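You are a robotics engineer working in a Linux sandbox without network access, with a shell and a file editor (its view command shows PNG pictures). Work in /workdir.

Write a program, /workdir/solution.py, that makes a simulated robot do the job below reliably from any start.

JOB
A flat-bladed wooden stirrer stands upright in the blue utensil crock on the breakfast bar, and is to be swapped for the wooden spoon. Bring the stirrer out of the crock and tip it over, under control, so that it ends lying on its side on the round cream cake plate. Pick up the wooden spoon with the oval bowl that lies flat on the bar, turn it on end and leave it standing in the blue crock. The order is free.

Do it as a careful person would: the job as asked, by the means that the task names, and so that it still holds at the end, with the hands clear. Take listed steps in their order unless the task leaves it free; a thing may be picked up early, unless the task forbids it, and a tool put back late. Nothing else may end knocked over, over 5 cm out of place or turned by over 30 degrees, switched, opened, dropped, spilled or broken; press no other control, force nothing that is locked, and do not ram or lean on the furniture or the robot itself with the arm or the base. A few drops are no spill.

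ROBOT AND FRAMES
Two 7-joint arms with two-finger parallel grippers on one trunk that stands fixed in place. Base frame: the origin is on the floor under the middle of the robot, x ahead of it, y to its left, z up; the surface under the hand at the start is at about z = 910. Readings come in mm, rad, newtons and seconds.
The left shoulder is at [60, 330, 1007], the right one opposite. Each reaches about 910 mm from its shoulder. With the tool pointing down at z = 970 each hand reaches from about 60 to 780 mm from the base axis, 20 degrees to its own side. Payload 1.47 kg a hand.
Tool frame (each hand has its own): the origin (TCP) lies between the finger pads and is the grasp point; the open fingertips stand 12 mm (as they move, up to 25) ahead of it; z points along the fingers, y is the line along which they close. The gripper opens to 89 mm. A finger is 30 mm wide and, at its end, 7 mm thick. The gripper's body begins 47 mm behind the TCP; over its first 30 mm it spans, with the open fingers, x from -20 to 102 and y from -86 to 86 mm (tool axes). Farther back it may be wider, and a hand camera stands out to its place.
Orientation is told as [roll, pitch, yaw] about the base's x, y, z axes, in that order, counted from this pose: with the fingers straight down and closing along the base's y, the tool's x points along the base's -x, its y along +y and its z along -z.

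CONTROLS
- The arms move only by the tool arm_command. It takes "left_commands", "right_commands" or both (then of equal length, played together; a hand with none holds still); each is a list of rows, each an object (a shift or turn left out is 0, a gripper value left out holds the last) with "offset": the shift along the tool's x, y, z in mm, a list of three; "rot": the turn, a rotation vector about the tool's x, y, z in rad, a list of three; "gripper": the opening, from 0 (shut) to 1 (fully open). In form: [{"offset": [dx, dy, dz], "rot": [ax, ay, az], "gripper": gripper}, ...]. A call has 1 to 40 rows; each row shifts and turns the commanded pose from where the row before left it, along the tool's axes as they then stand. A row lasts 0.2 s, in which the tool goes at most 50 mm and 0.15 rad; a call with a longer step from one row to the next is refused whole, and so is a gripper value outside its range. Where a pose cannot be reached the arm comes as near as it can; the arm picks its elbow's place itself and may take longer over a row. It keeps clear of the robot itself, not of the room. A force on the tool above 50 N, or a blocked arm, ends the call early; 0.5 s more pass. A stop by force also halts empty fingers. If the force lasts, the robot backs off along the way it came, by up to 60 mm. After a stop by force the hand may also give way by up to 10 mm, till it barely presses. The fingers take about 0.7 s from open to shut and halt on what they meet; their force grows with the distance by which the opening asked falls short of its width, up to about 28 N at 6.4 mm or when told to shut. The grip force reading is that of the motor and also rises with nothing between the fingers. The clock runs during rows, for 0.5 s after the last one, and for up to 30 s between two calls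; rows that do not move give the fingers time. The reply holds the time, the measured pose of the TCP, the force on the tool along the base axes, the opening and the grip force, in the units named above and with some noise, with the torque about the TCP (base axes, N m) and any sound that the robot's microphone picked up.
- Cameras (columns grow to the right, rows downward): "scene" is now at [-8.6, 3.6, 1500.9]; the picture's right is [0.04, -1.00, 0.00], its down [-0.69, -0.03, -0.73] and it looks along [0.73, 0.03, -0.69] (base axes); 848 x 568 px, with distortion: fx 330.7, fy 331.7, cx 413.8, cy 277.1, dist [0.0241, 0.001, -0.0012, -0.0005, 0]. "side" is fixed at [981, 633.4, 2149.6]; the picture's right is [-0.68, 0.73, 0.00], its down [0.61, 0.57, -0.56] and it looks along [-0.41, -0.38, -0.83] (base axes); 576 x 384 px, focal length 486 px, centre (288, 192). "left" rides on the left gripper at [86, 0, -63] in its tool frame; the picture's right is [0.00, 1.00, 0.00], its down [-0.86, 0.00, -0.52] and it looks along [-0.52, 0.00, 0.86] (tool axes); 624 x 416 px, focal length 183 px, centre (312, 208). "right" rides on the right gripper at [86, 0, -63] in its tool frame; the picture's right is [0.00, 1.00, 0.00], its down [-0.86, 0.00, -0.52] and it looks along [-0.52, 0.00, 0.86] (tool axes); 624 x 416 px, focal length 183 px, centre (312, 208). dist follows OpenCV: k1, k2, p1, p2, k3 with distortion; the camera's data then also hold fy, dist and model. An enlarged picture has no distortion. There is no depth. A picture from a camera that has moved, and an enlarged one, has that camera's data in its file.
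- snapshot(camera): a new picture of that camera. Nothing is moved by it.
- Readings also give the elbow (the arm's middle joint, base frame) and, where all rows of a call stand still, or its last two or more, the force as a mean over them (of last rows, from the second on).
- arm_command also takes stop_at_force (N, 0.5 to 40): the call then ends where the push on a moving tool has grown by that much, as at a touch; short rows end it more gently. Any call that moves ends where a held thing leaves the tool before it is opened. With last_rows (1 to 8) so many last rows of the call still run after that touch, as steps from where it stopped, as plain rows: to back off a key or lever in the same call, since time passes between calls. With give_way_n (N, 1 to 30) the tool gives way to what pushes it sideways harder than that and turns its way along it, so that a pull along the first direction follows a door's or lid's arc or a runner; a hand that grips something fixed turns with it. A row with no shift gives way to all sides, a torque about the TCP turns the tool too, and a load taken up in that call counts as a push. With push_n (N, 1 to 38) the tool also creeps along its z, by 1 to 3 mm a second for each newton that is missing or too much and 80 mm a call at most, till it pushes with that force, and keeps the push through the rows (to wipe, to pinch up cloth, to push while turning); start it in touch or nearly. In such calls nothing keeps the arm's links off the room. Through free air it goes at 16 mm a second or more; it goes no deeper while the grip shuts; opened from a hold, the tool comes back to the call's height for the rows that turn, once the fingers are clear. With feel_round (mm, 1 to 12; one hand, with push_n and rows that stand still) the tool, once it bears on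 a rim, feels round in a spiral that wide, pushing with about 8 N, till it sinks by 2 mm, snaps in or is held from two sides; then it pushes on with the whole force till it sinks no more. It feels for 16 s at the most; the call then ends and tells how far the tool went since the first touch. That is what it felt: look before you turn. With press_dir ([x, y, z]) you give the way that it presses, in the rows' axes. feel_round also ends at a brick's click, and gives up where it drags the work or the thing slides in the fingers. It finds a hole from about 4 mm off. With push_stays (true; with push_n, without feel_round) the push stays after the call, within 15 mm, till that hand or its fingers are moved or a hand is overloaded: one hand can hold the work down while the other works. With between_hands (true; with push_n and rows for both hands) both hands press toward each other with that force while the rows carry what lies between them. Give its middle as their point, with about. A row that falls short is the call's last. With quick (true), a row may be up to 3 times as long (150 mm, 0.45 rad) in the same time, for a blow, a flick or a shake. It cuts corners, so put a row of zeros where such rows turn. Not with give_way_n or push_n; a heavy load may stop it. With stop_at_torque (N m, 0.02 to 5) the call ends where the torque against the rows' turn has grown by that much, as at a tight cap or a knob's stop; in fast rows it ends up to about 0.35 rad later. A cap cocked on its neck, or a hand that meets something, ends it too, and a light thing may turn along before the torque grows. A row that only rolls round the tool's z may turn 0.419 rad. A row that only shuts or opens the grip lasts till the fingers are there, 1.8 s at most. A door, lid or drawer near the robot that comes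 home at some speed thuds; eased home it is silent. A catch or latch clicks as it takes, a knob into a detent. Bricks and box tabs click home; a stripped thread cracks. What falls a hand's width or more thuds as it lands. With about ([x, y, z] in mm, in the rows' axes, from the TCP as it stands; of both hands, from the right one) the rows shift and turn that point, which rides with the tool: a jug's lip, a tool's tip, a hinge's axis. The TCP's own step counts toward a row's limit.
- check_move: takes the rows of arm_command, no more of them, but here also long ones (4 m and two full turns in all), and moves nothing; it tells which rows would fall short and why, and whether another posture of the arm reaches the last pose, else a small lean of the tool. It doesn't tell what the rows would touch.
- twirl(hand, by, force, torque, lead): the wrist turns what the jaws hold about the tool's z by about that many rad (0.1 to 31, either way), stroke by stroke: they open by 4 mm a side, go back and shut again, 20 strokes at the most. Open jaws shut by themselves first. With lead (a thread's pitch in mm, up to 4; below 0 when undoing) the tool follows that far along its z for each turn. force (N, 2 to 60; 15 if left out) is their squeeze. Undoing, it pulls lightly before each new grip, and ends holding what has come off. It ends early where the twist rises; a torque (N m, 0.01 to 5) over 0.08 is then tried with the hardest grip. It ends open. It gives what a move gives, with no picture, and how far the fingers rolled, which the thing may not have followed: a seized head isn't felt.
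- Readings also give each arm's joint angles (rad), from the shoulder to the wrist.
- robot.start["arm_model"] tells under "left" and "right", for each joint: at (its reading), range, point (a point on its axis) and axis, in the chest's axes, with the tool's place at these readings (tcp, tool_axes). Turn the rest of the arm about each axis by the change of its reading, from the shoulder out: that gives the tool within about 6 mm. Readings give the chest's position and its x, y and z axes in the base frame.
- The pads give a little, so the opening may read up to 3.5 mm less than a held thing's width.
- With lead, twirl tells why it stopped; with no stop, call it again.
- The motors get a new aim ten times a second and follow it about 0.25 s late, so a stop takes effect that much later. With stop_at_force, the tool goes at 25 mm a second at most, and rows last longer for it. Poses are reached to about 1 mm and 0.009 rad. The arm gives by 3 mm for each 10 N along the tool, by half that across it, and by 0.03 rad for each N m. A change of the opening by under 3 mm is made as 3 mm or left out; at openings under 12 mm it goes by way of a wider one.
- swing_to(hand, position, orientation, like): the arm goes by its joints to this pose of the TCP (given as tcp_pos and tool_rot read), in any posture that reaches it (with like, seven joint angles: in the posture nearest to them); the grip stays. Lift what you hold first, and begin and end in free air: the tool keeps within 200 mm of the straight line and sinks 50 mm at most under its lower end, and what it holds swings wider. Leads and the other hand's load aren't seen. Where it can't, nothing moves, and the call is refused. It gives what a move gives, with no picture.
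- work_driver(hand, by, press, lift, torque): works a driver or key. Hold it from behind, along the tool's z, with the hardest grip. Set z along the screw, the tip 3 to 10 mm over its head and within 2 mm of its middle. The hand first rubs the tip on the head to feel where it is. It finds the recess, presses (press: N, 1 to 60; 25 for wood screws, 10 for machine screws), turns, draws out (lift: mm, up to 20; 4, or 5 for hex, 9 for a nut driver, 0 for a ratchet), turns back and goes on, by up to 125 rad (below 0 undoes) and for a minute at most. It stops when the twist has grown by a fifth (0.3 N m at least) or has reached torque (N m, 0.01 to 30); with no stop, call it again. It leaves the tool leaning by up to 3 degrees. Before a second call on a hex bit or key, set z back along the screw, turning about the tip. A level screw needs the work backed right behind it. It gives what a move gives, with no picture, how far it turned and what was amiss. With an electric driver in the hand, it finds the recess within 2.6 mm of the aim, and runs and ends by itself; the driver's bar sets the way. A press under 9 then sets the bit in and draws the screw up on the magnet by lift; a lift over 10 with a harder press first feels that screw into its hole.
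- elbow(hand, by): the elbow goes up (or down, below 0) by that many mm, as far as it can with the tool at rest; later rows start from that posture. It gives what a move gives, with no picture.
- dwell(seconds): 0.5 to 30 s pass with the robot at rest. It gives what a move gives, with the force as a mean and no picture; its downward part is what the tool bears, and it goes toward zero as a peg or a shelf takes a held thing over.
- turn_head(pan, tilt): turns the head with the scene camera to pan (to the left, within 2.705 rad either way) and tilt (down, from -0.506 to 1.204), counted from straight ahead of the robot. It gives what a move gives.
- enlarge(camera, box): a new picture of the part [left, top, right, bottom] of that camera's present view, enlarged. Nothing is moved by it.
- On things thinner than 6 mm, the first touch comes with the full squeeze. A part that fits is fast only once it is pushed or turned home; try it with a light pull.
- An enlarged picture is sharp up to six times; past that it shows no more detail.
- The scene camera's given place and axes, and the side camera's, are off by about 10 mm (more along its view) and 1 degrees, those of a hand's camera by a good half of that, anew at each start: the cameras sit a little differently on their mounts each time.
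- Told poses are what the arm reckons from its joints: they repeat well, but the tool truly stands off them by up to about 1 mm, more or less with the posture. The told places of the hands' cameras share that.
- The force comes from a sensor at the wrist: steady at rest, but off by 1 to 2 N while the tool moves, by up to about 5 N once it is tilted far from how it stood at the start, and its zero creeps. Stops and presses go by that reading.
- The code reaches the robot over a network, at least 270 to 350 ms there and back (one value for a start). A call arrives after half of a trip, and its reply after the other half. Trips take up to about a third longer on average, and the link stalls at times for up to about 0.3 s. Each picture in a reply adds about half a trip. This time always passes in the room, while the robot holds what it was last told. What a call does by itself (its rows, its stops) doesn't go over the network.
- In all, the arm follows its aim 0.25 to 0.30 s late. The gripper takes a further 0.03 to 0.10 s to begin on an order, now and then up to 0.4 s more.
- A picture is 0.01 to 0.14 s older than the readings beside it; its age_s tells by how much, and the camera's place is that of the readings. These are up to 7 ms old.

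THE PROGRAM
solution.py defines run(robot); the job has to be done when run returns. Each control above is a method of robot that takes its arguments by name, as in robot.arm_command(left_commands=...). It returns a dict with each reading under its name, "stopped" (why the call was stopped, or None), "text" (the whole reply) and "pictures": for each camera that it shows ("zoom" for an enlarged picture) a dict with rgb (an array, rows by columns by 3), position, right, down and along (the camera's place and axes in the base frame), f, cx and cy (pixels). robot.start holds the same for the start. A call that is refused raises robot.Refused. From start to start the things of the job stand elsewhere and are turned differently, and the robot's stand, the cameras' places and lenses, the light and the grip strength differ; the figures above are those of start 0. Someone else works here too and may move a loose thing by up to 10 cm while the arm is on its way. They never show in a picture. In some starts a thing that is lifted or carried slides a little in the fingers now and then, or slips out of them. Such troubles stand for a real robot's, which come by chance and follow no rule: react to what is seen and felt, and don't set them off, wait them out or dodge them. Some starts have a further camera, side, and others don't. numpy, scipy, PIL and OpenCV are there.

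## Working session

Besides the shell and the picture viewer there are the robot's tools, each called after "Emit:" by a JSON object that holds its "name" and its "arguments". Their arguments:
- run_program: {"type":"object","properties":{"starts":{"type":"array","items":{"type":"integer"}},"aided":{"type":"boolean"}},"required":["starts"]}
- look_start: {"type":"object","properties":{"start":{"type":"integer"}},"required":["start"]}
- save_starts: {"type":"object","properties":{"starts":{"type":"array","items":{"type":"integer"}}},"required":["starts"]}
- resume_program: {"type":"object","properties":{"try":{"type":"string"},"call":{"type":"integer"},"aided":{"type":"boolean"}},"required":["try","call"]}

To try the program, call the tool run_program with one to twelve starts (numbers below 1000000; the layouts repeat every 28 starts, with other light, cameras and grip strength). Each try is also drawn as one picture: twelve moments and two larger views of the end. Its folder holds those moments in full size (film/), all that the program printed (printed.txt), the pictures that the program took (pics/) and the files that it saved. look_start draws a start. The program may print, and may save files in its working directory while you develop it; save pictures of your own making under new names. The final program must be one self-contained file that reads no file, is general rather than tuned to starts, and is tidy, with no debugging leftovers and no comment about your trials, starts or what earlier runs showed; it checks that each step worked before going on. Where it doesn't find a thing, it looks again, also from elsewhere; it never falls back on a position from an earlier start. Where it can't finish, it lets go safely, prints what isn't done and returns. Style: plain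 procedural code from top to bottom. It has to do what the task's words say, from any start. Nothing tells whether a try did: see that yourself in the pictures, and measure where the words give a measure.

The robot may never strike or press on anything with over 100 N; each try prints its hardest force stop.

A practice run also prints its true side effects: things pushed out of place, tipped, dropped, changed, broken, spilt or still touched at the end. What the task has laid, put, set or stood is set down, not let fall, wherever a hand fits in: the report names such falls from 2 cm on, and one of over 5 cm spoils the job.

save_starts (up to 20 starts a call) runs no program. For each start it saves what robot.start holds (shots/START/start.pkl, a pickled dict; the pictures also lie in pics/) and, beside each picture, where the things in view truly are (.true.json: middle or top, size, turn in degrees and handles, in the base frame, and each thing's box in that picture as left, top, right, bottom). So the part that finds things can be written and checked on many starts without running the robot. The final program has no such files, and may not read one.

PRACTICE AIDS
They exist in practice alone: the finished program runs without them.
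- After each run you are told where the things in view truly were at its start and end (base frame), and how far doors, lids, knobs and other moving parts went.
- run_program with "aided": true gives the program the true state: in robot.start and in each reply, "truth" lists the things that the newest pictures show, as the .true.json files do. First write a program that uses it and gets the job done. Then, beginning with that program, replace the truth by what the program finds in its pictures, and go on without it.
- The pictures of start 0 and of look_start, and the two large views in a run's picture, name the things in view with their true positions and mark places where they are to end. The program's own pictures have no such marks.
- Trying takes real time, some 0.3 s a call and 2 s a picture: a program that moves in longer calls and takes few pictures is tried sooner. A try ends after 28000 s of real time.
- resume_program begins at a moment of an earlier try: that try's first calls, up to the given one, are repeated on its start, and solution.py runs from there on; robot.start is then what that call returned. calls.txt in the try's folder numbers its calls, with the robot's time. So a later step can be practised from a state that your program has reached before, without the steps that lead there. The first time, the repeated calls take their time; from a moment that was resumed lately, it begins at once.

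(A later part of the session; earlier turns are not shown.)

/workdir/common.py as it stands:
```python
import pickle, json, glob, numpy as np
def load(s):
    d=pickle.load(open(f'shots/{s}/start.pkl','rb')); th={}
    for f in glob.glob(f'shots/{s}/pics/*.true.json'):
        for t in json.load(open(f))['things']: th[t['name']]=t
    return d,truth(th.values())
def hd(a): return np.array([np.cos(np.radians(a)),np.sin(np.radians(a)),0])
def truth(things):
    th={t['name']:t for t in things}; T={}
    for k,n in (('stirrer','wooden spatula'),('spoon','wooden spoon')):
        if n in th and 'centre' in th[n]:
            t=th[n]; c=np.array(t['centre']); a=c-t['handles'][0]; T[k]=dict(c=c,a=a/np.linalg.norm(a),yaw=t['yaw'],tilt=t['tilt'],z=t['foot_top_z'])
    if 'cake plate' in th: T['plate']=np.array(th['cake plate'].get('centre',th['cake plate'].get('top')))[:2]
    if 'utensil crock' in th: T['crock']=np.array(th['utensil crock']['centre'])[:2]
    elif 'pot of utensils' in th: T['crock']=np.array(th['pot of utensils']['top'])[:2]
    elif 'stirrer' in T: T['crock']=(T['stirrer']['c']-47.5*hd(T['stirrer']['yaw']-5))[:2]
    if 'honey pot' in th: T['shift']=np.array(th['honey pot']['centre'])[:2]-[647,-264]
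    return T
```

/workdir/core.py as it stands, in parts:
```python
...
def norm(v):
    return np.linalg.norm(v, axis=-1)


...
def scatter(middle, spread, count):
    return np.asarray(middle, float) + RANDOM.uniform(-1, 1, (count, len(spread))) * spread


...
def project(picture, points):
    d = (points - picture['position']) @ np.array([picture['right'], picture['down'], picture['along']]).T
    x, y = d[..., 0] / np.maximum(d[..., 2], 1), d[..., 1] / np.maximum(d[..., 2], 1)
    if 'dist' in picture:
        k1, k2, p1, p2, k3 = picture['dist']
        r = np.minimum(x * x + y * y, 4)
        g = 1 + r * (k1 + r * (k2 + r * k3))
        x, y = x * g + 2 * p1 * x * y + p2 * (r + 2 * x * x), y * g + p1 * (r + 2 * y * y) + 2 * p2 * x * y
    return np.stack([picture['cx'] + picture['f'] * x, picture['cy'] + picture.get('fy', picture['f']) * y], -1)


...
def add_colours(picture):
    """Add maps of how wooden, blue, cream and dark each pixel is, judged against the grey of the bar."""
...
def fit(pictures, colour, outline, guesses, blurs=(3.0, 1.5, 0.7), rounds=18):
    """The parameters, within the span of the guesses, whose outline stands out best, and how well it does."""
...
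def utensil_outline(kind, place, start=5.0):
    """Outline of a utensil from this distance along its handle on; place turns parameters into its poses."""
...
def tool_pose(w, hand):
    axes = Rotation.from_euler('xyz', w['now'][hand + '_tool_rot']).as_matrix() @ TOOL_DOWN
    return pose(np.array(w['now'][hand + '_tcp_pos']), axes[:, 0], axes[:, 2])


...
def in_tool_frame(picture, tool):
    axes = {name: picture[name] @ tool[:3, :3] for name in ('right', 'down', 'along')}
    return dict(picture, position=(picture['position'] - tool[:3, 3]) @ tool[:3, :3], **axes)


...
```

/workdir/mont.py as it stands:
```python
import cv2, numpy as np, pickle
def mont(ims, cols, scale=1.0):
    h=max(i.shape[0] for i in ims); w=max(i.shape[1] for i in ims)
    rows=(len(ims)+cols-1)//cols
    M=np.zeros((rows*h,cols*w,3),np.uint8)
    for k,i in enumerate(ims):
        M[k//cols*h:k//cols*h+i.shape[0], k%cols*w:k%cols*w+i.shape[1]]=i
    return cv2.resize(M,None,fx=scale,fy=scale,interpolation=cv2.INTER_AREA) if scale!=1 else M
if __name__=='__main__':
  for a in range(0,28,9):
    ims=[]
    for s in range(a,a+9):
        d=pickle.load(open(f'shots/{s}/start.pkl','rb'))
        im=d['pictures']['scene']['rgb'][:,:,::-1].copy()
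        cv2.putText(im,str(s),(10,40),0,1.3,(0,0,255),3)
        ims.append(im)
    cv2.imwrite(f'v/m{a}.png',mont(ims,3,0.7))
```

View /workdir/runs/009_start0/film.png

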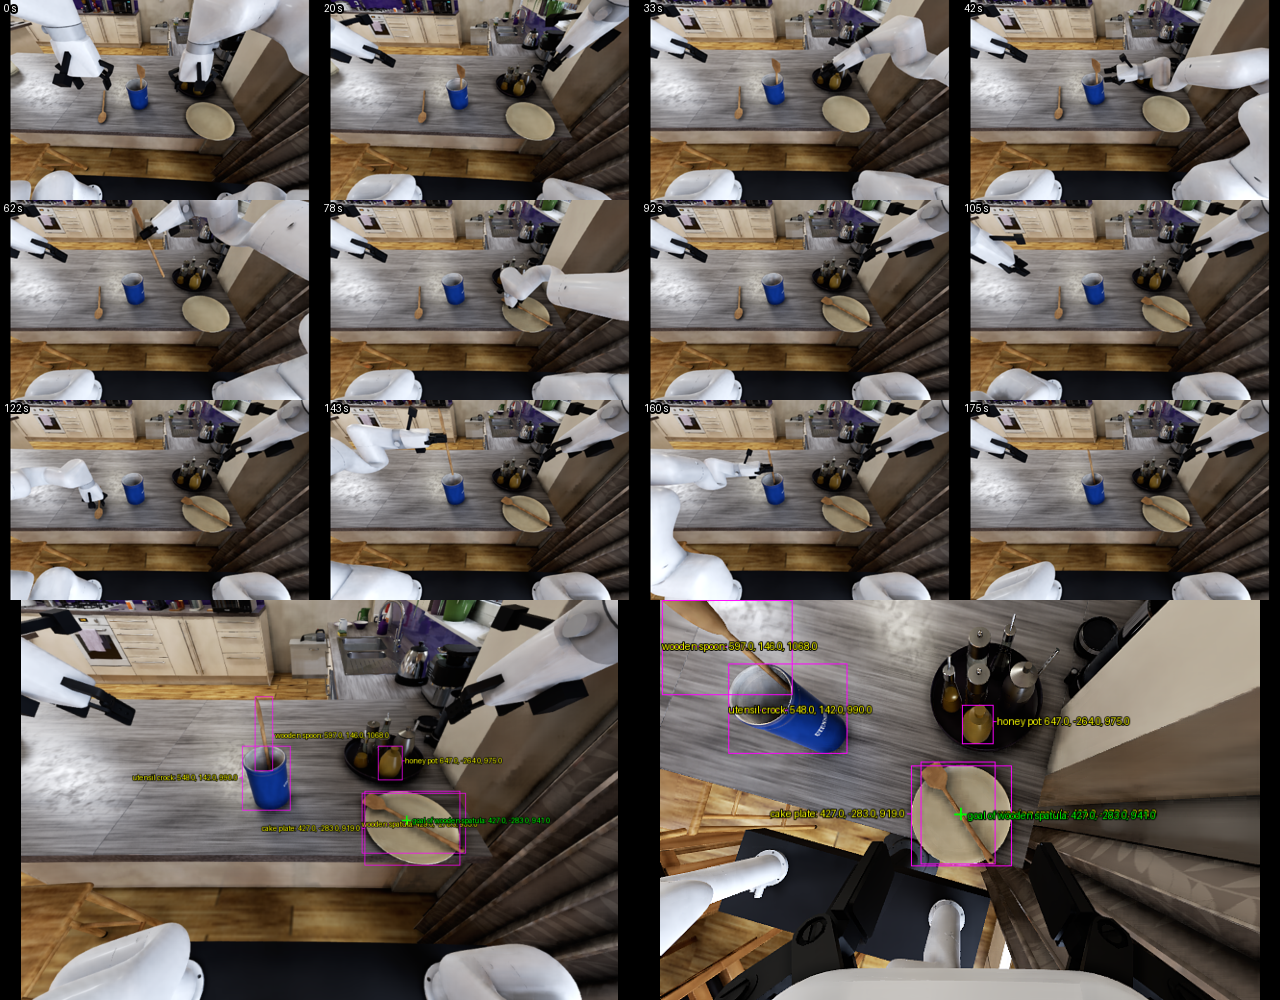

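```bash
cd /workdir; head -75 runs/009_start0/printed.txt | cut -c1-170; echo ======; head -80 runs/009_start9/printed.txt | cut -c1-170
```

```text
   glide left [ 318.2  228.6 1285. ] goal [ 318.8  228.  1285. ] False [0.4, 0.0, -0.2] 88.8 t 1.4
   glide right [ 374.9 -114.2 1285.1] goal [ 374.9 -114.1 1285. ] False [-0.2, 0.0, 0.0] 88.8 t 3.3
>> park ('left', 0) {} 3.3
   route 3 1.0
   travel left 0 price 0.0 [-0.04 -0.71 -0.14  1.95  0.16  1.34 -0.42] tcp [ 400.  370. 1285.] z [ 0.55 -0.15 -0.82] 1.2 t 10.0
   fit dark finger_outline 2 [-1.5 -1.1  1.6] 0.53 0.2
>> park ('right', 0) {} 10.0
   route 6 1.0
   travel right 0 price 0.0 [-0.12 -0.74  0.06  1.97  0.23  1.32 -0.3 ] tcp [ 400. -290. 1285.] z [ 0.55  0.15 -0.82] 1.2 t 21.3
   fit dark finger_outline 2 [ 3.5 -0.9 -1. ] 0.34 0.2
   fit blue crock_outline 1 [546.  141.4] 0.48 0.1
   fit blue crock_outline 2 [551.  141.1] 0.38 0.2
   fit blue crock_outline 1 [546.1 141.5] 0.48 0.1
   fit blue crock_outline 1 [548.6 142.8] 0.42 0.1
   fit blue crock_outline 1 [552.8 140.3] 0.41 0.1
   fit cream disc_outline 1 [ 433.1 -296.5  136. ] 0.81 0.1
   fit cream disc_outline 1 [ 429.8 -281.8  131.4] 0.76 0.1
   fit grey corner_outline 2 [ 334.7 -501. ] 0.26 0.2
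   fit dark disc_outline 2 [ 749.9 -269.6  153.1] 0.25 0.1
   fit wood utensil_outline 3 [515.6 111.1 -13.6 -13.5 138.4] 0.52 0.5
>> take_standing ('right',) {} 21.3
   route 2 0.0
   travel right 92 price 1.01 [ 0.06  0.1   0.04  2.02  1.54  1.5  -2.22] tcp [ 520.  -40. 1125.] z [-0.06  1.   -0.06] 2.8 t 34.8
   fit blue crock_outline 3 [549.5 141.4] 0.4 0.3
   fit wood utensil_outline 4 [513.4 108.9 -13.5  -8.8 139.4] 0.54 0.7
   glide right [ 513.6   44.6 1123. ] goal [ 512.9   44.5 1122.3] False [1.5, 1.5, 0.7] 60.1 t 41.5
   fit blue crock_outline 3 [550.  140.9] 0.36 0.3
   fit wood utensil_outline 4 [512.8 109.7 -12.9 -11.4 138.7] 0.5 0.7
   glide right [ 509.2   94.2 1118. ] goal [ 509.5   94.3 1117.6] False [1.2, 1.6, 0.8] 60.1 t 47.0
   glide right [ 550.6  128.1 1311.3] goal [ 550.8  129.  1311.7] False [1.5, 1.6, 0.3] 11.2 t 54.2
>> lay_down ('right',) {'on_plate': True} 54.2
   fit wood utensil_outline 1 [206.9  -0.2   9.3   6.4  40.8] 0.5 0.3
   route 3 1.7
   travel right 5 price 0.0 [ 0.14 -0.32  0.25  2.13 -0.32  1.23 -0.37] tcp [ 465. -235. 1068.] z [ 0.23 -0.31 -0.92] 5.0 t 65.2
   fit wood utensil_outline 1 [204.7   0.8  10.7   9.9  38.7] 0.42 0.3
   fit cream disc_outline 1 [ 431.3 -280.4  129.6] 0.61 0.1
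   glide right [ 464.3 -233.4  983.7] goal [ 464.6 -233.4  982.6] False [-0.7, -0.8, -1.0] 10.8 t 70.8
   fit wood utensil_outline 1 [205.2   0.7  11.3   9.9  38.8] 0.43 0.3
   fit cream disc_outline 1 [ 431.3 -278.9  127.8] 0.45 0.1
   glide right [ 464.5 -231.1  959.9] goal [ 464.9 -231.4  960.2] False [-0.7, -1.0, -1.1] 10.8 t 74.0
   glide right [ 465.5 -230.4  947. ] goal [ 464.9 -231.4  938.2] True [-0.5, -1.0, -1.2] 10.8 t 77.7
   glide right [ 450.9 -202.7 1020. ] goal [ 451.  -202.8 1020.8] False [-0.3, -0.8, -0.8] 38.0 t 85.7
>> park ('right', 0) {} 85.7
   route 1 0.0
   travel right 0 price 0.0 [ 0.14 -0.74 -0.05  1.97  0.07  1.3  -0.17] tcp [ 400. -290. 1285.] z [ 0.55  0.15 -0.82] 0.2 t 88.3
>> park ('left', 0) {} 90.6
   fit blue crock_outline 1 [545.9 141.5] 0.48 0.1
   fit blue crock_outline 2 [551.  141.2] 0.39 0.2
   fit blue crock_outline 1 [546.  141.5] 0.48 0.1
   fit blue crock_outline 1 [548.6 142.8] 0.42 0.1
   fit blue crock_outline 1 [552.8 141.4] 0.41 0.1
   fit cream disc_outline 1 [ 432.8 -296.2  136. ] 0.69 0.1
   fit cream disc_outline 1 [ 429.4 -283.   131.7] 0.65 0.1
   fit grey corner_outline 2 [ 334.5 -500.9] 0.25 0.2
   fit dark disc_outline 2 [ 748.7 -271.7  153.7] 0.24 0.2
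   fit wood utensil_outline 3 [550.8  81.5 -10.9 -56.2 154.7] 0.09 0.6
   fit wood utensil_outline 1 [529.9 384.2 921.2 197.3   0. ] 0.72 0.6
   fit wood utensil_outline 1 [567.8 407.8 886.2 197.3  -2. ] 0.51 0.2
   fit wood utensil_outline 1 [535.7 389.  911.8 196.3  -2. ] 0.7 0.2
   fit wood utensil_outline 1 [ 451.1 -291.6  922.    49.3    0. ] 0.36 0.5
   fit wood utensil_outline 1 [ 414.8 -282.4  957.    50.9    2. ] 0.45 0.2
   fit wood utensil_outline 1 [ 416.1 -282.2  956.8   48.2    0.1] 0.29 0.2
   lying {'stirrer': array([ 433.51, -294.95,  933.  ,   50.92,    0.  ]), 'spoon': array([531.81, 386.15, 916.  , 196.3 ,   0.  ])}
>> take_lying ('left', 'spoon', array([531.81, 386.15, 916.  , 196.3 ,   0.  ])) {} 90.6
   route 3 0.0
   travel left 12 price 0.0 [ 1.25 -0.45 -1.11  1.94 -0.41  1.43 -2.61] tcp [ 491.  374. 1055.] z [-0.  0. -1.] 2.8 t 108.4
   fit wood utensil_outline 1 [521.1 379.1 919.5 198.    0.1] 0.83 0.2
   fit wood utensil_outline 1 [521.1 379.1 919.5 198.    0.1] 0.83 0.1
   fit blue crock_outline 1 [551.  141.2] 0.48 0.1
   glide left [480.3 366.  978.5] goal [480.3 365.8 978.6] False [-0.4, 0.3, 0.6] 43.6 t 113.8
   fit wood utensil_outline 1 [520.7 379.  919.3 198.   -0.3] 0.82 0.2
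   fit wood utensil_outline 1 [520.7 379.  919.3 198.   -0.3] 0.82 0.2
   fit blue crock_outline 1 [551.  141.1] 0.48 0.1
   glide left [480.2 365.5 948.2] goal [479.6 365.6 948. ] False [0.0, 0.4, 0.0] 43.6 t 117.4
   glide left [480.8 365.6 933.7] goal [479.8 365.7 924. ] True [-0.2, 0.4, 0.7] 43.6 t 120.9
======
   glide left [ 316.2   51.2 1284.8] goal [ 316.3   50.9 1285. ] False [0.2, -0.1, 0.4] 88.8 t 1.4
   glide right [ 334.  -204.5 1284.7] goal [ 334.3 -204.2 1285. ] False [-0.1, 0.0, -0.1] 88.8 t 2.5
>> park ('right', 0) {} 2.5
   route 6 1.0
   travel right 0 price 0.0 [-0.11 -0.74  0.07  1.97  0.23  1.32 -0.3 ] tcp [ 400. -290. 1285.] z [ 0.55  0.15 -0.82] 1.1 t 12.9
   fit dark finger_outline 2 [-1.1  2.2 -8. ] 0.46 0.2
>> park ('left', 0) {} 12.9
   route 2 0.0
   travel left 0 price 0.0 [-0.11 -0.7  -0.11  1.94  0.2   1.35 -0.45] tcp [ 400.  370. 1285.] z [ 0.55 -0.15 -0.82] 0.2 t 18.0
   fit dark finger_outline 2 [3.1 4.4 3.8] 0.37 0.2
   fit blue crock_outline 1 [372.  -31.8] 0.37 0.1
   fit blue crock_outline 2 [377.3 -31. ] 0.3 0.2
   fit blue crock_outline 1 [372.  -31.8] 0.37 0.1
   fit blue crock_outline 1 [379.  -29.4] 0.44 0.1
   fit blue crock_outline 1 [371.4 -30.7] 0.35 0.1
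   fit cream disc_outline 1 [ 419.  -391.7  131.7] 0.58 0.1
   fit cream disc_outline 1 [ 423.3 -391.6  131.4] 0.53 0.1
   fit grey corner_outline 2 [ 284.2 -526. ] 0.14 0.2
   fit dark disc_outline 2 [ 699.8 -313.1  153.6] 0.28 0.1
   fit wood utensil_outline 3 [329.1 -35.5 -18.   -8.  101.1] 0.36 0.5
>> take_standing ('right',) {} 18.0
   route 2 0.0
   travel right 96 price 0.0 [-0.02 -0.19 -0.3   2.41  1.2   1.98 -2.41] tcp [ 358. -181. 1113.] z [-0.23  0.97  0.02] 2.7 t 31.8
   fit blue crock_outline 3 [376.7 -31.2] 0.31 0.3
   fit wood utensil_outline 4 [326.7 -37.4 -13.  -13.8  54.3] 0.21 0.6
Setback: the stirrer was not seen in the crock
>> park ('right', 1) {} 31.8
   route 2 0.0
   travel right 0 price 0.0 [-0.01 -0.53  0.17  1.84  0.3   1.25 -0.37] tcp [ 450. -190. 1285.] z [ 0.5   0.29 -0.82] 0.2 t 38.9
>> park ('left', 1) {} 40.3
   route 1 0.0
   travel left 0 price 0.0 [ 0.03 -0.55 -0.03  1.85  0.28  1.3  -0.52] tcp [ 450.  270. 1285.] z [ 0.5  -0.29 -0.82] 0.3 t 41.8
   fit blue crock_outline 1 [370.4 -32. ] 0.37 0.1
   fit blue crock_outline 2 [376.7 -33. ] 0.3 0.2
   fit blue crock_outline 1 [370.4 -32.1] 0.37 0.1
   fit blue crock_outline 1 [378.3 -31.4] 0.41 0.1
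   fit blue crock_outline 1 [373.7 -34.6] 0.25 0.1
   fit cream disc_outline 1 [ 417.2 -392.8  131. ] 0.53 0.1
   fit cream disc_outline 1 [ 421.  -389.5  131.8] 0.52 0.1
   fit grey corner_outline 2 [ 222.9 -524.9] 0.14 0.2
   fit dark disc_outline 2 [ 701.6 -311.4  150.3] 0.3 0.2
   fit wood utensil_outline 3 [330.3 -37.4 -17.4  -7.8 102.3] 0.48 0.5
>> take_standing ('right',) {} 41.8
   route 2 0.0
   travel right 96 price 0.0 [ 0.   -0.19 -0.33  2.41  1.2   1.98 -2.4 ] tcp [ 359. -183. 1113.] z [-0.23  0.97  0.02] 3.0 t 55.2
   fit blue crock_outline 3 [376.1 -33.1] 0.3 0.3
   fit wood utensil_outline 4 [325.8 -40.2  -6.3 -15.8  45.1] 0.26 0.7
   glide right [ 338.1 -105.1 1111.5] goal [ 338.2 -105.1 1111.1] False [-0.2, -0.1, 0.0] 59.9 t 61.7
   fit blue crock_outline 3 [377.  -32.8] 0.27 0.2
   fit wood utensil_outline 4 [331.5 -38.  -27.7 -10.4 111.2] 0.29 0.6
   glide right [ 325.9  -52.9 1113.2] goal [ 326.2  -52.7 1114. ] False [0.1, 0.0, -0.4] 59.9 t 67.2
   glide right [ 381.1  -44.9 1309. ] goal [ 379.7  -44.5 1310. ] False [0.0, 0.0, -0.5] 10.4 t 74.3
>> lay_down ('right',) {'on_plate': True} 74.3
   fit wood utensil_outline 1 [196.6   0.5  17.3   7.6  14.7] 0.41 0.3
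   route 3 1.6
   travel right 7 price 0.0 [-0.06 -0.51  0.13  2.29 -0.18  1.19 -1.09] tcp [ 434. -341. 1069.] z [ 0.19 -0.22 -0.96] 4.9 t 85.1
   fit wood utensil_outline 1 [196.8   0.8  21.7   6.2   3. ] 0.55 0.3
   fit cream disc_outline 1 [ 415.8 -391.6  129.7] 0.46 0.1
   glide right [ 430.8 -344.2  988.5] goal [ 431.2 -343.5  988.9] False [0.1, 0.5, -0.5] 10.4 t 90.7
   fit wood utensil_outline 1 [196.4   1.1  21.4   6.2   3.9] 0.53 0.3
   fit cream disc_outline 1 [ 416.  -391.2  129. ] 0.41 0.1
   glide right [ 431.2 -343.6  965.7] goal [ 430.6 -343.4  965.6] False [0.2, 0.3, -0.7] 10.4 t 93.9
   glide right [ 431.3 -343.8  955.4] goal [ 430.6 -343.4  943.6] True [-0.1, 0.1, 0.7] 10.4 t 97.1
   glide right [ 429.2 -332.7 1034.6] goal [ 429.8 -333.4 1034.5] False [0.2, -0.1, 0.3] 38.5 t 104.9
>> park ('right', 1) {} 104.9
   route 1 0.0
   travel right 0 price 0.0 [ 0.08 -0.52  0.11  1.84  0.26  1.24 -0.34] tcp [ 450. -190. 1285.] z [ 0.5   0.29 -0.82] 0.2 t 107.1
>> park ('left', 1) {} 108.5
   fit blue crock_outline 1 [370.3 -32.1] 0.37 0.1
   fit blue crock_outline 2 [376.5 -32.9] 0.3 0.2
   fit blue crock_outline 1 [370.3 -32.1] 0.37 0.1
   fit blue crock_outline 1 [378.2 -31.2] 0.41 0.1
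   fit blue crock_outline 1 [373.7 -33.6] 0.26 0.1
   fit cream disc_outline 1 [ 417.4 -392.2  131.2] 0.48 0.1
   fit cream disc_outline 1 [ 420.7 -390.9  131.8] 0.47 0.1
   fit grey corner_outline 2 [ 222.8 -525. ] 0.13 0.2
   fit dark disc_outline 2 [ 701.  -311.7  150.4] 0.31 0.1
   fit wood utensil_outline 3 [346.9 -94.7  38.5 -34.7  37.3] 0.1 0.5
   fit wood utensil_outline 1 [ 476.9  195.2  924.  -156.1    0. ] 0.64 0.4
   fit wood utensil_outline 1 [ 480.9  193.7  889.1 -156.1   -2. ] 0.51 0.1
```

```bash
cd /workdir; cat > tv.py <<'EOF'
import sys,time,pickle,glob
from core import *
import core as C
from common import load,truth
from mont import mont
np.set_printoptions(precision=1,suppress=True,linewidth=200)
def tool_of(d,h): return tool_pose(dict(now=d),h)
def logof(run):
    L,P=pickle.load(open(f'runs/{run}/log.pkl','rb')); return L,P
def draw(p,outs=(),sc=1,box=None,gamma=1,field=None):
    im=((p['rgb'][:,:,::-1]/255.)**gamma*255).astype(np.uint8) if field is None else cv2.cvtColor((np.clip(p[field],0,1)*255).astype(np.uint8),cv2.COLOR_GRAY2BGR); o=np.zeros(2)
    if box: im=im[box[1]:box[3],box[0]:box[2]]; o=np.array(box[:2])
    im=cv2.resize(im,None,fx=sc,fy=sc,interpolation=cv2.INTER_CUBIC).copy()
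    for f,x in outs:
        for u in project(p,f(np.array([x]),p['position'])[0])[0]:
            if abs(u).max()<5000: cv2.circle(im,tuple(np.round((u-o+0.5)*sc-0.5).astype(int).tolist()),1,(0,0,255),-1)
    return im
def label(im,t): cv2.putText(im,str(t),(5,22),0,0.7,(0,255,0),2); return im
EOF
python - <<'EOF'
exec(open('tv.py').read())
L,P=logof('009_start9')
print([(i,p['camera']) for i,p in enumerate(P)])
ims=[]
for i in (3,4,5,11,14,17,18,20):
    p=add_colours(P[i]); ims+=[label(draw(p),i),draw(p,field='wood')]
ims=[cv2.resize(i,(624,416)) for i in ims]
cv2.imwrite('v/a.png',mont(ims,4,0.78))
EOF
```

```text
[(0, 'right'), (1, 'left'), (2, 'scene'), (3, 'left'), (4, 'right'), (5, 'right'), (6, 'scene'), (7, 'left'), (8, 'scene'), (9, 'left'), (10, 'right'), (11, 'right'), (12, 'scene'), (13, 'left'), (14, 'right'), (15, 'scene'), (16, 'left'), (17, 'right'), (18, 'right'), (19, 'right'), (20, 'right'), (21, 'right'), (22, 'scene'), (23, 'left'), (24, 'right'), (25, 'left'), (26, 'left'), (27, 'left'), (28, 'scene'), (29, 'left'), (30, 'scene'), (31, 'left'), (32, 'left'), (33, 'scene'), (34, 'right'), (35, 'left'), (36, 'scene'), (37, 'right'), (38, 'scene'), (39, 'left'), (40, 'right'), (41, 'left'), (42, 'scene'), (43, 'left'), (44, 'right'), (45, 'scene')]
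```

View /workdir/v/a.png

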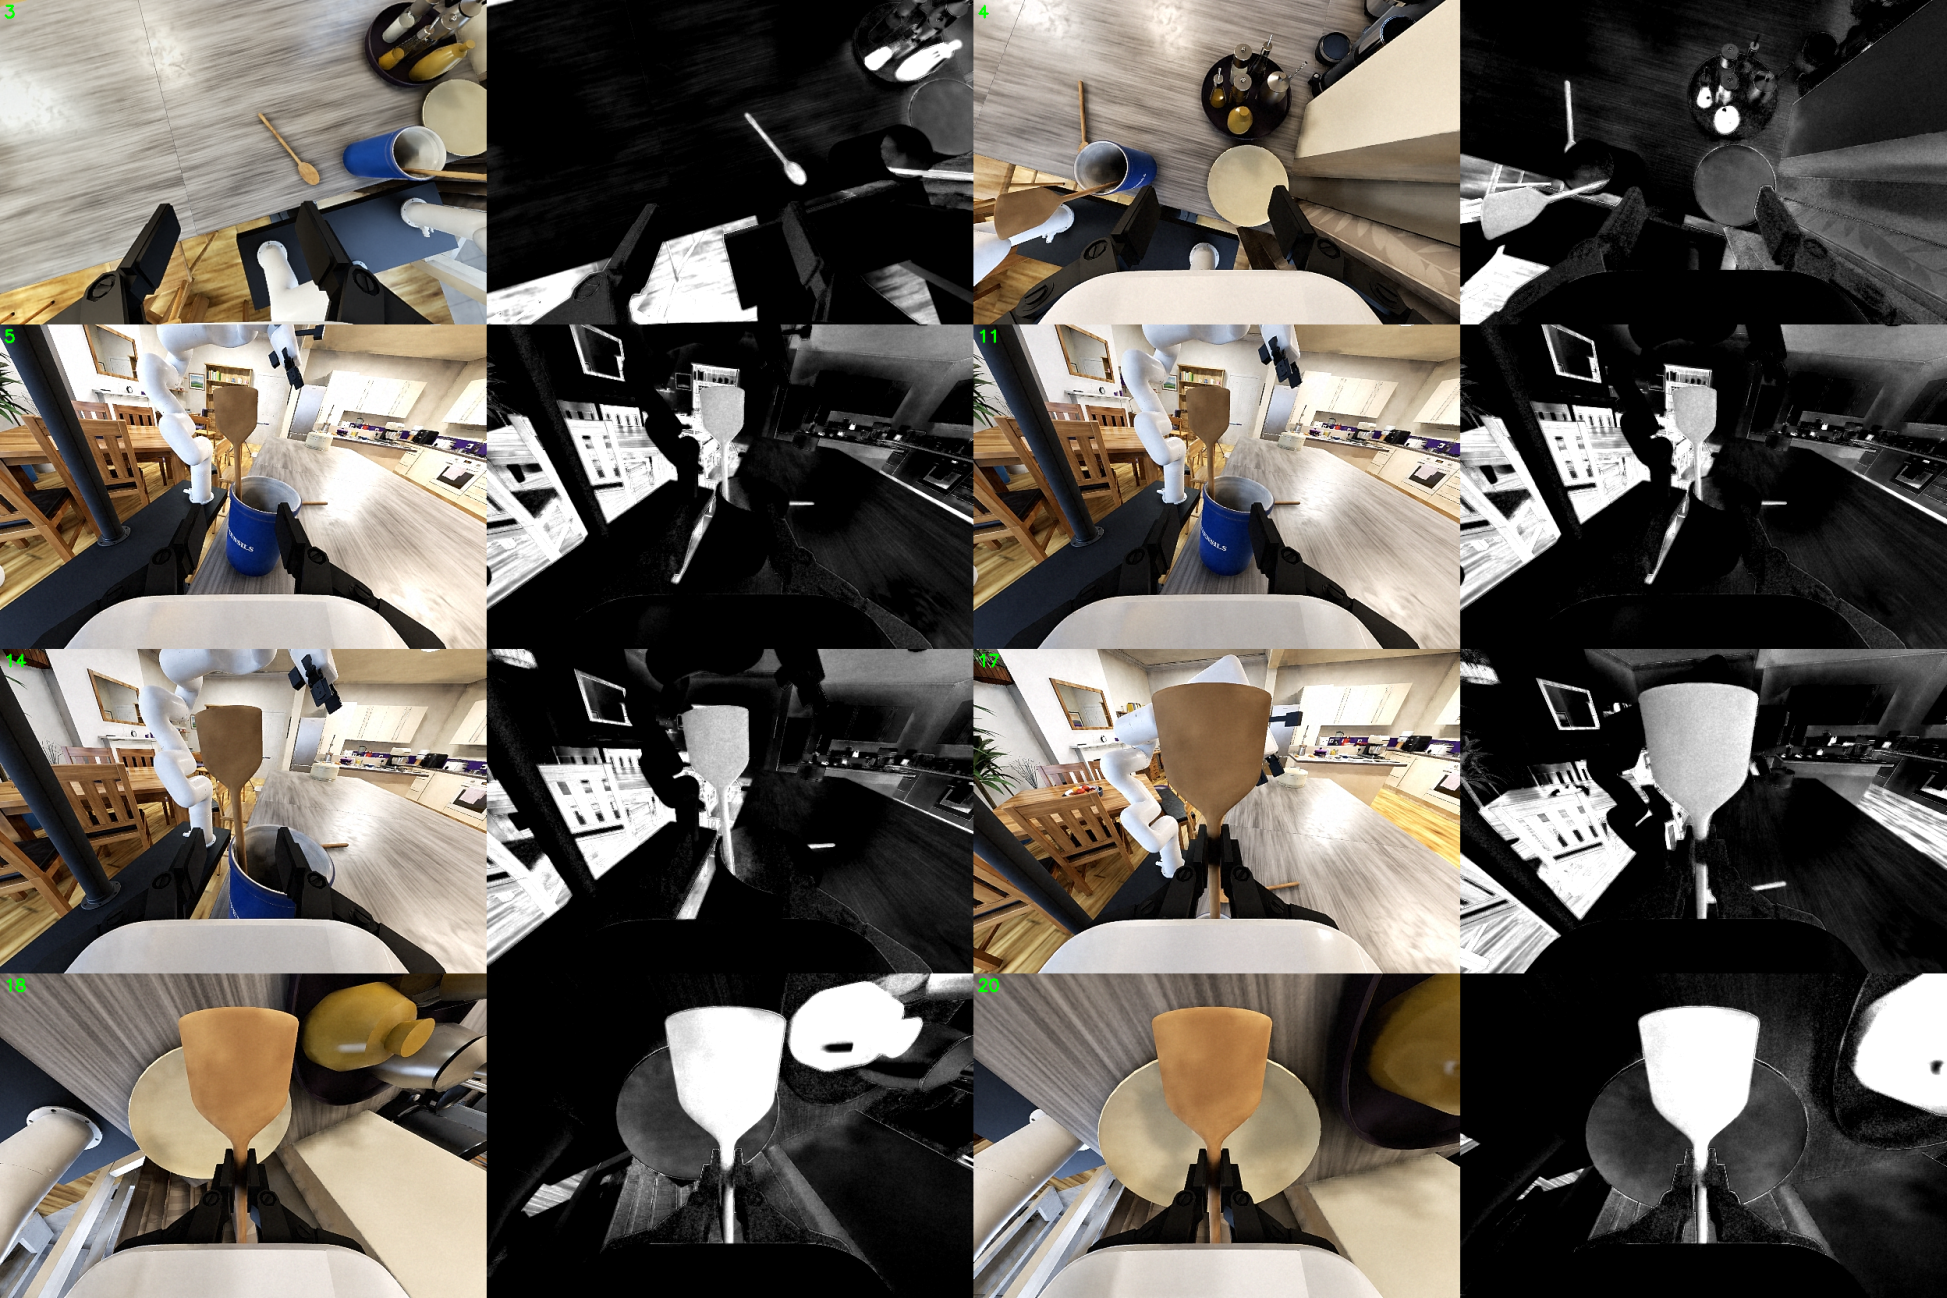

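```bash
cd /workdir; python - <<'EOF'
exec(open('tv.py').read())
for run,ids in (('009_start9',(14,17,18,19)),('009_start0',(8,11,12,13))):
  L,P=logof(run)
  for i in range(len(P)):
    p=P[i]
    if p['state']['holder']!=p['camera']: continue
    M=tool_of(p['now'],p['camera'])
    for t in p['truth']:
        if t['name'] in ('wooden spatula','wooden spoon') and 'centre' in t and np.linalg.norm(t['centre']-M[:3,3])<100:
            print(run,i,t['name'],(t['centre']-M[:3,3])@M[:3,:3],(t['handles'][0]-M[:3,3])@M[:3,:3],t['yaw'],t['tilt'],[l[4][0] for l in L if l[1]==[None]][:0])
print(P[12]['truth'])
EOF
python - <<'EOF'
import os; os.chdir('/workdir')
exec(open('tv.py').read())
ims=[]
for run,ids in (('009_start9',(18,32)),('009_start0',(8,11,12))):
  L,P=logof(run)
  for i in ids:
    p=add_colours(P[i]); kind=p['state']['kind']
    if p['state']['holder']:
        p=in_tool_frame(p,tool_of(p['now'],p['camera'])); o=utensil_outline(kind,held_pose)
        r,q=fit([p],'wood',o,scatter([195,0,12,5,p['state']['grip'][4]],[45,2.5,16,22,40],4000),(8,3,1.2),25); print(r,q)
        ims.append(draw(p,[(o,r)],2,(170,0,460,416)))
cv2.imwrite('v/a.png',mont(ims,4,0.8))
EOF
```

```text
009_start9 17 wooden spatula [-47.1   0.   12.9] [-108.1   -0.1   11.4] 102.0 91 []
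009_start9 18 wooden spatula [-47.7  -0.3  12.9] [-109.1   -0.3   11.3] 68.0 169 []
009_start9 19 wooden spatula [-47.7  -0.3  12.9] [-109.1   -0.3   11.3] 68.0 169 []
009_start9 20 wooden spatula [-47.3   0.5  12.5] [-109.    -0.2   11.1] 69.0 169 []
009_start9 21 wooden spatula [-47.3   0.5  12.5] [-109.    -0.2   11.1] 69.0 169 []
009_start9 31 wooden spoon [-43.    0.5  17.9] [-102.6    0.    19.1] -157.0 2 []
009_start9 32 wooden spoon [-41.7   0.2  18.5] [-101.8   -0.2   19.3] -110.0 87 []
009_start9 35 wooden spoon [-41.6  -0.4  17.8] [-101.6   -0.5   19.6] -101.0 88 []
009_start0 11 wooden spatula [-58.4  -0.3  18.1] [-118.9   -0.7   25.5] 111.0 91 []
009_start0 12 wooden spatula [-58.   -0.1  17.5] [-118.6    0.1   24.9] 50.0 154 []
009_start0 13 wooden spatula [-58.   -0.1  17.5] [-118.6    0.1   24.9] 50.0 154 []
009_start0 14 wooden spatula [-57.7   0.1  17.6] [-118.8   -0.8   25.7] 49.0 154 []
009_start0 15 wooden spatula [-57.7   0.1  17.6] [-118.8   -0.8   25.7] 49.0 154 []
009_start0 25 wooden spoon [-41.8   0.4  18.3] [-101.6   -0.1   20.8] -162.0 0 []
009_start0 26 wooden spoon [-47.    1.   20.1] [-106.     0.    22.9] -71.0 90 []
009_start0 29 wooden spoon [-46.3   0.3  19.4] [-106.3    0.4   22.3] 74.0 90 []
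[{'name': 'wooden spatula', 'centre': [430.0, -283.0, 1055.0], 'size': [297.0, 57.0, 11.0], 'yaw': 50.0, 'tilt': 154, 'foot_top_z': [1032.0, 1079.0], 'handles': [[391.0, -330.0, 1053.0]]}, {'name': 'cake plate', 'centre': [427.0, -283.0, 919.0], 'size': [262.0, 255.0, 19.0], 'yaw': -3.0, 'tilt': 0, 'foot_top_z': [910.0, 929.0]}, {'name': 'wooden spoon', 'centre': [520.0, 379.0, 918.0], 'size': [299.0, 48.0, 16.0], 'yaw': -162.0, 'tilt': 0, 'foot_top_z': [910.0, 926.0], 'handles': [[577.0, 397.0, 916.0]]}, {'name': 'honey pot', 'centre': [647.0, -264.0, 975.0], 'size': [72.0, 72.0, 120.0], 'yaw': 180.0, 'tilt': 0, 'foot_top_z': [915.0, 1035.0]}, {'name': 'pepper grinder', 'centre': [725.0, -241.0, 979.0], 'size': [54.0, 54.0, 129.0], 'yaw': 180.0, 'tilt': 0, 'foot_top_z': [915.0, 1044.0]}, {'name': 'oil cruet', 'centre': [716.0, -178.0, 985.0], 'size': [56.0, 56.0, 139.0], 'yaw': 180.0, 'tilt': 0, 'foot_top_z': [915.0, 1054.0]}, {'name': 'cruet tray', 'centre': [750.0, -265.0, 923.0], 'size': [300.0, 292.0, 27.0], 'yaw': 180.0, 'tilt': 0, 'foot_top_z': [910.0, 937.0]}, {'name': 'oil pourer', 'centre': [773.0, -350.0, 980.0], 'size': [118.0, 76.0, 130.0], 'yaw': 136.0, 'tilt': 0, 'foot_top_z': [915.0, 1045.0]}, {'name': 'salt grinder', 'centre': [806.0, -222.0, 979.0], 'size': [54.0, 54.0, 129.0], 'yaw': 180.0, 'tilt': 0, 'foot_top_z': [915.0, 1044.0]}, {'name': 'vinegar cruet', 'centre': [839.0, -281.0, 985.0], 'size': [56.0, 56.0, 139.0], 'yaw': 180.0, 'tilt': 0, 'foot_top_z': [915.0, 1054.0]}, {'name': 'utensil crock', 'centre': [548.0, 142.0, 990.0], 'size': [125.0, 122.0, 160.0], 'yaw': 2.0, 'tilt': 0, 'foot_top_z': [910.0, 1070.0]}]
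[196.8   0.8  21.6   6.2   2.9] 0.54513794
[192.6  -0.6  18.8   3.2   9.6] 0.5798142
[206.9  -0.2   9.3   6.5  40.7] 0.50053436
[205.7   0.4   8.4   7.   37.1] 0.4252227
```

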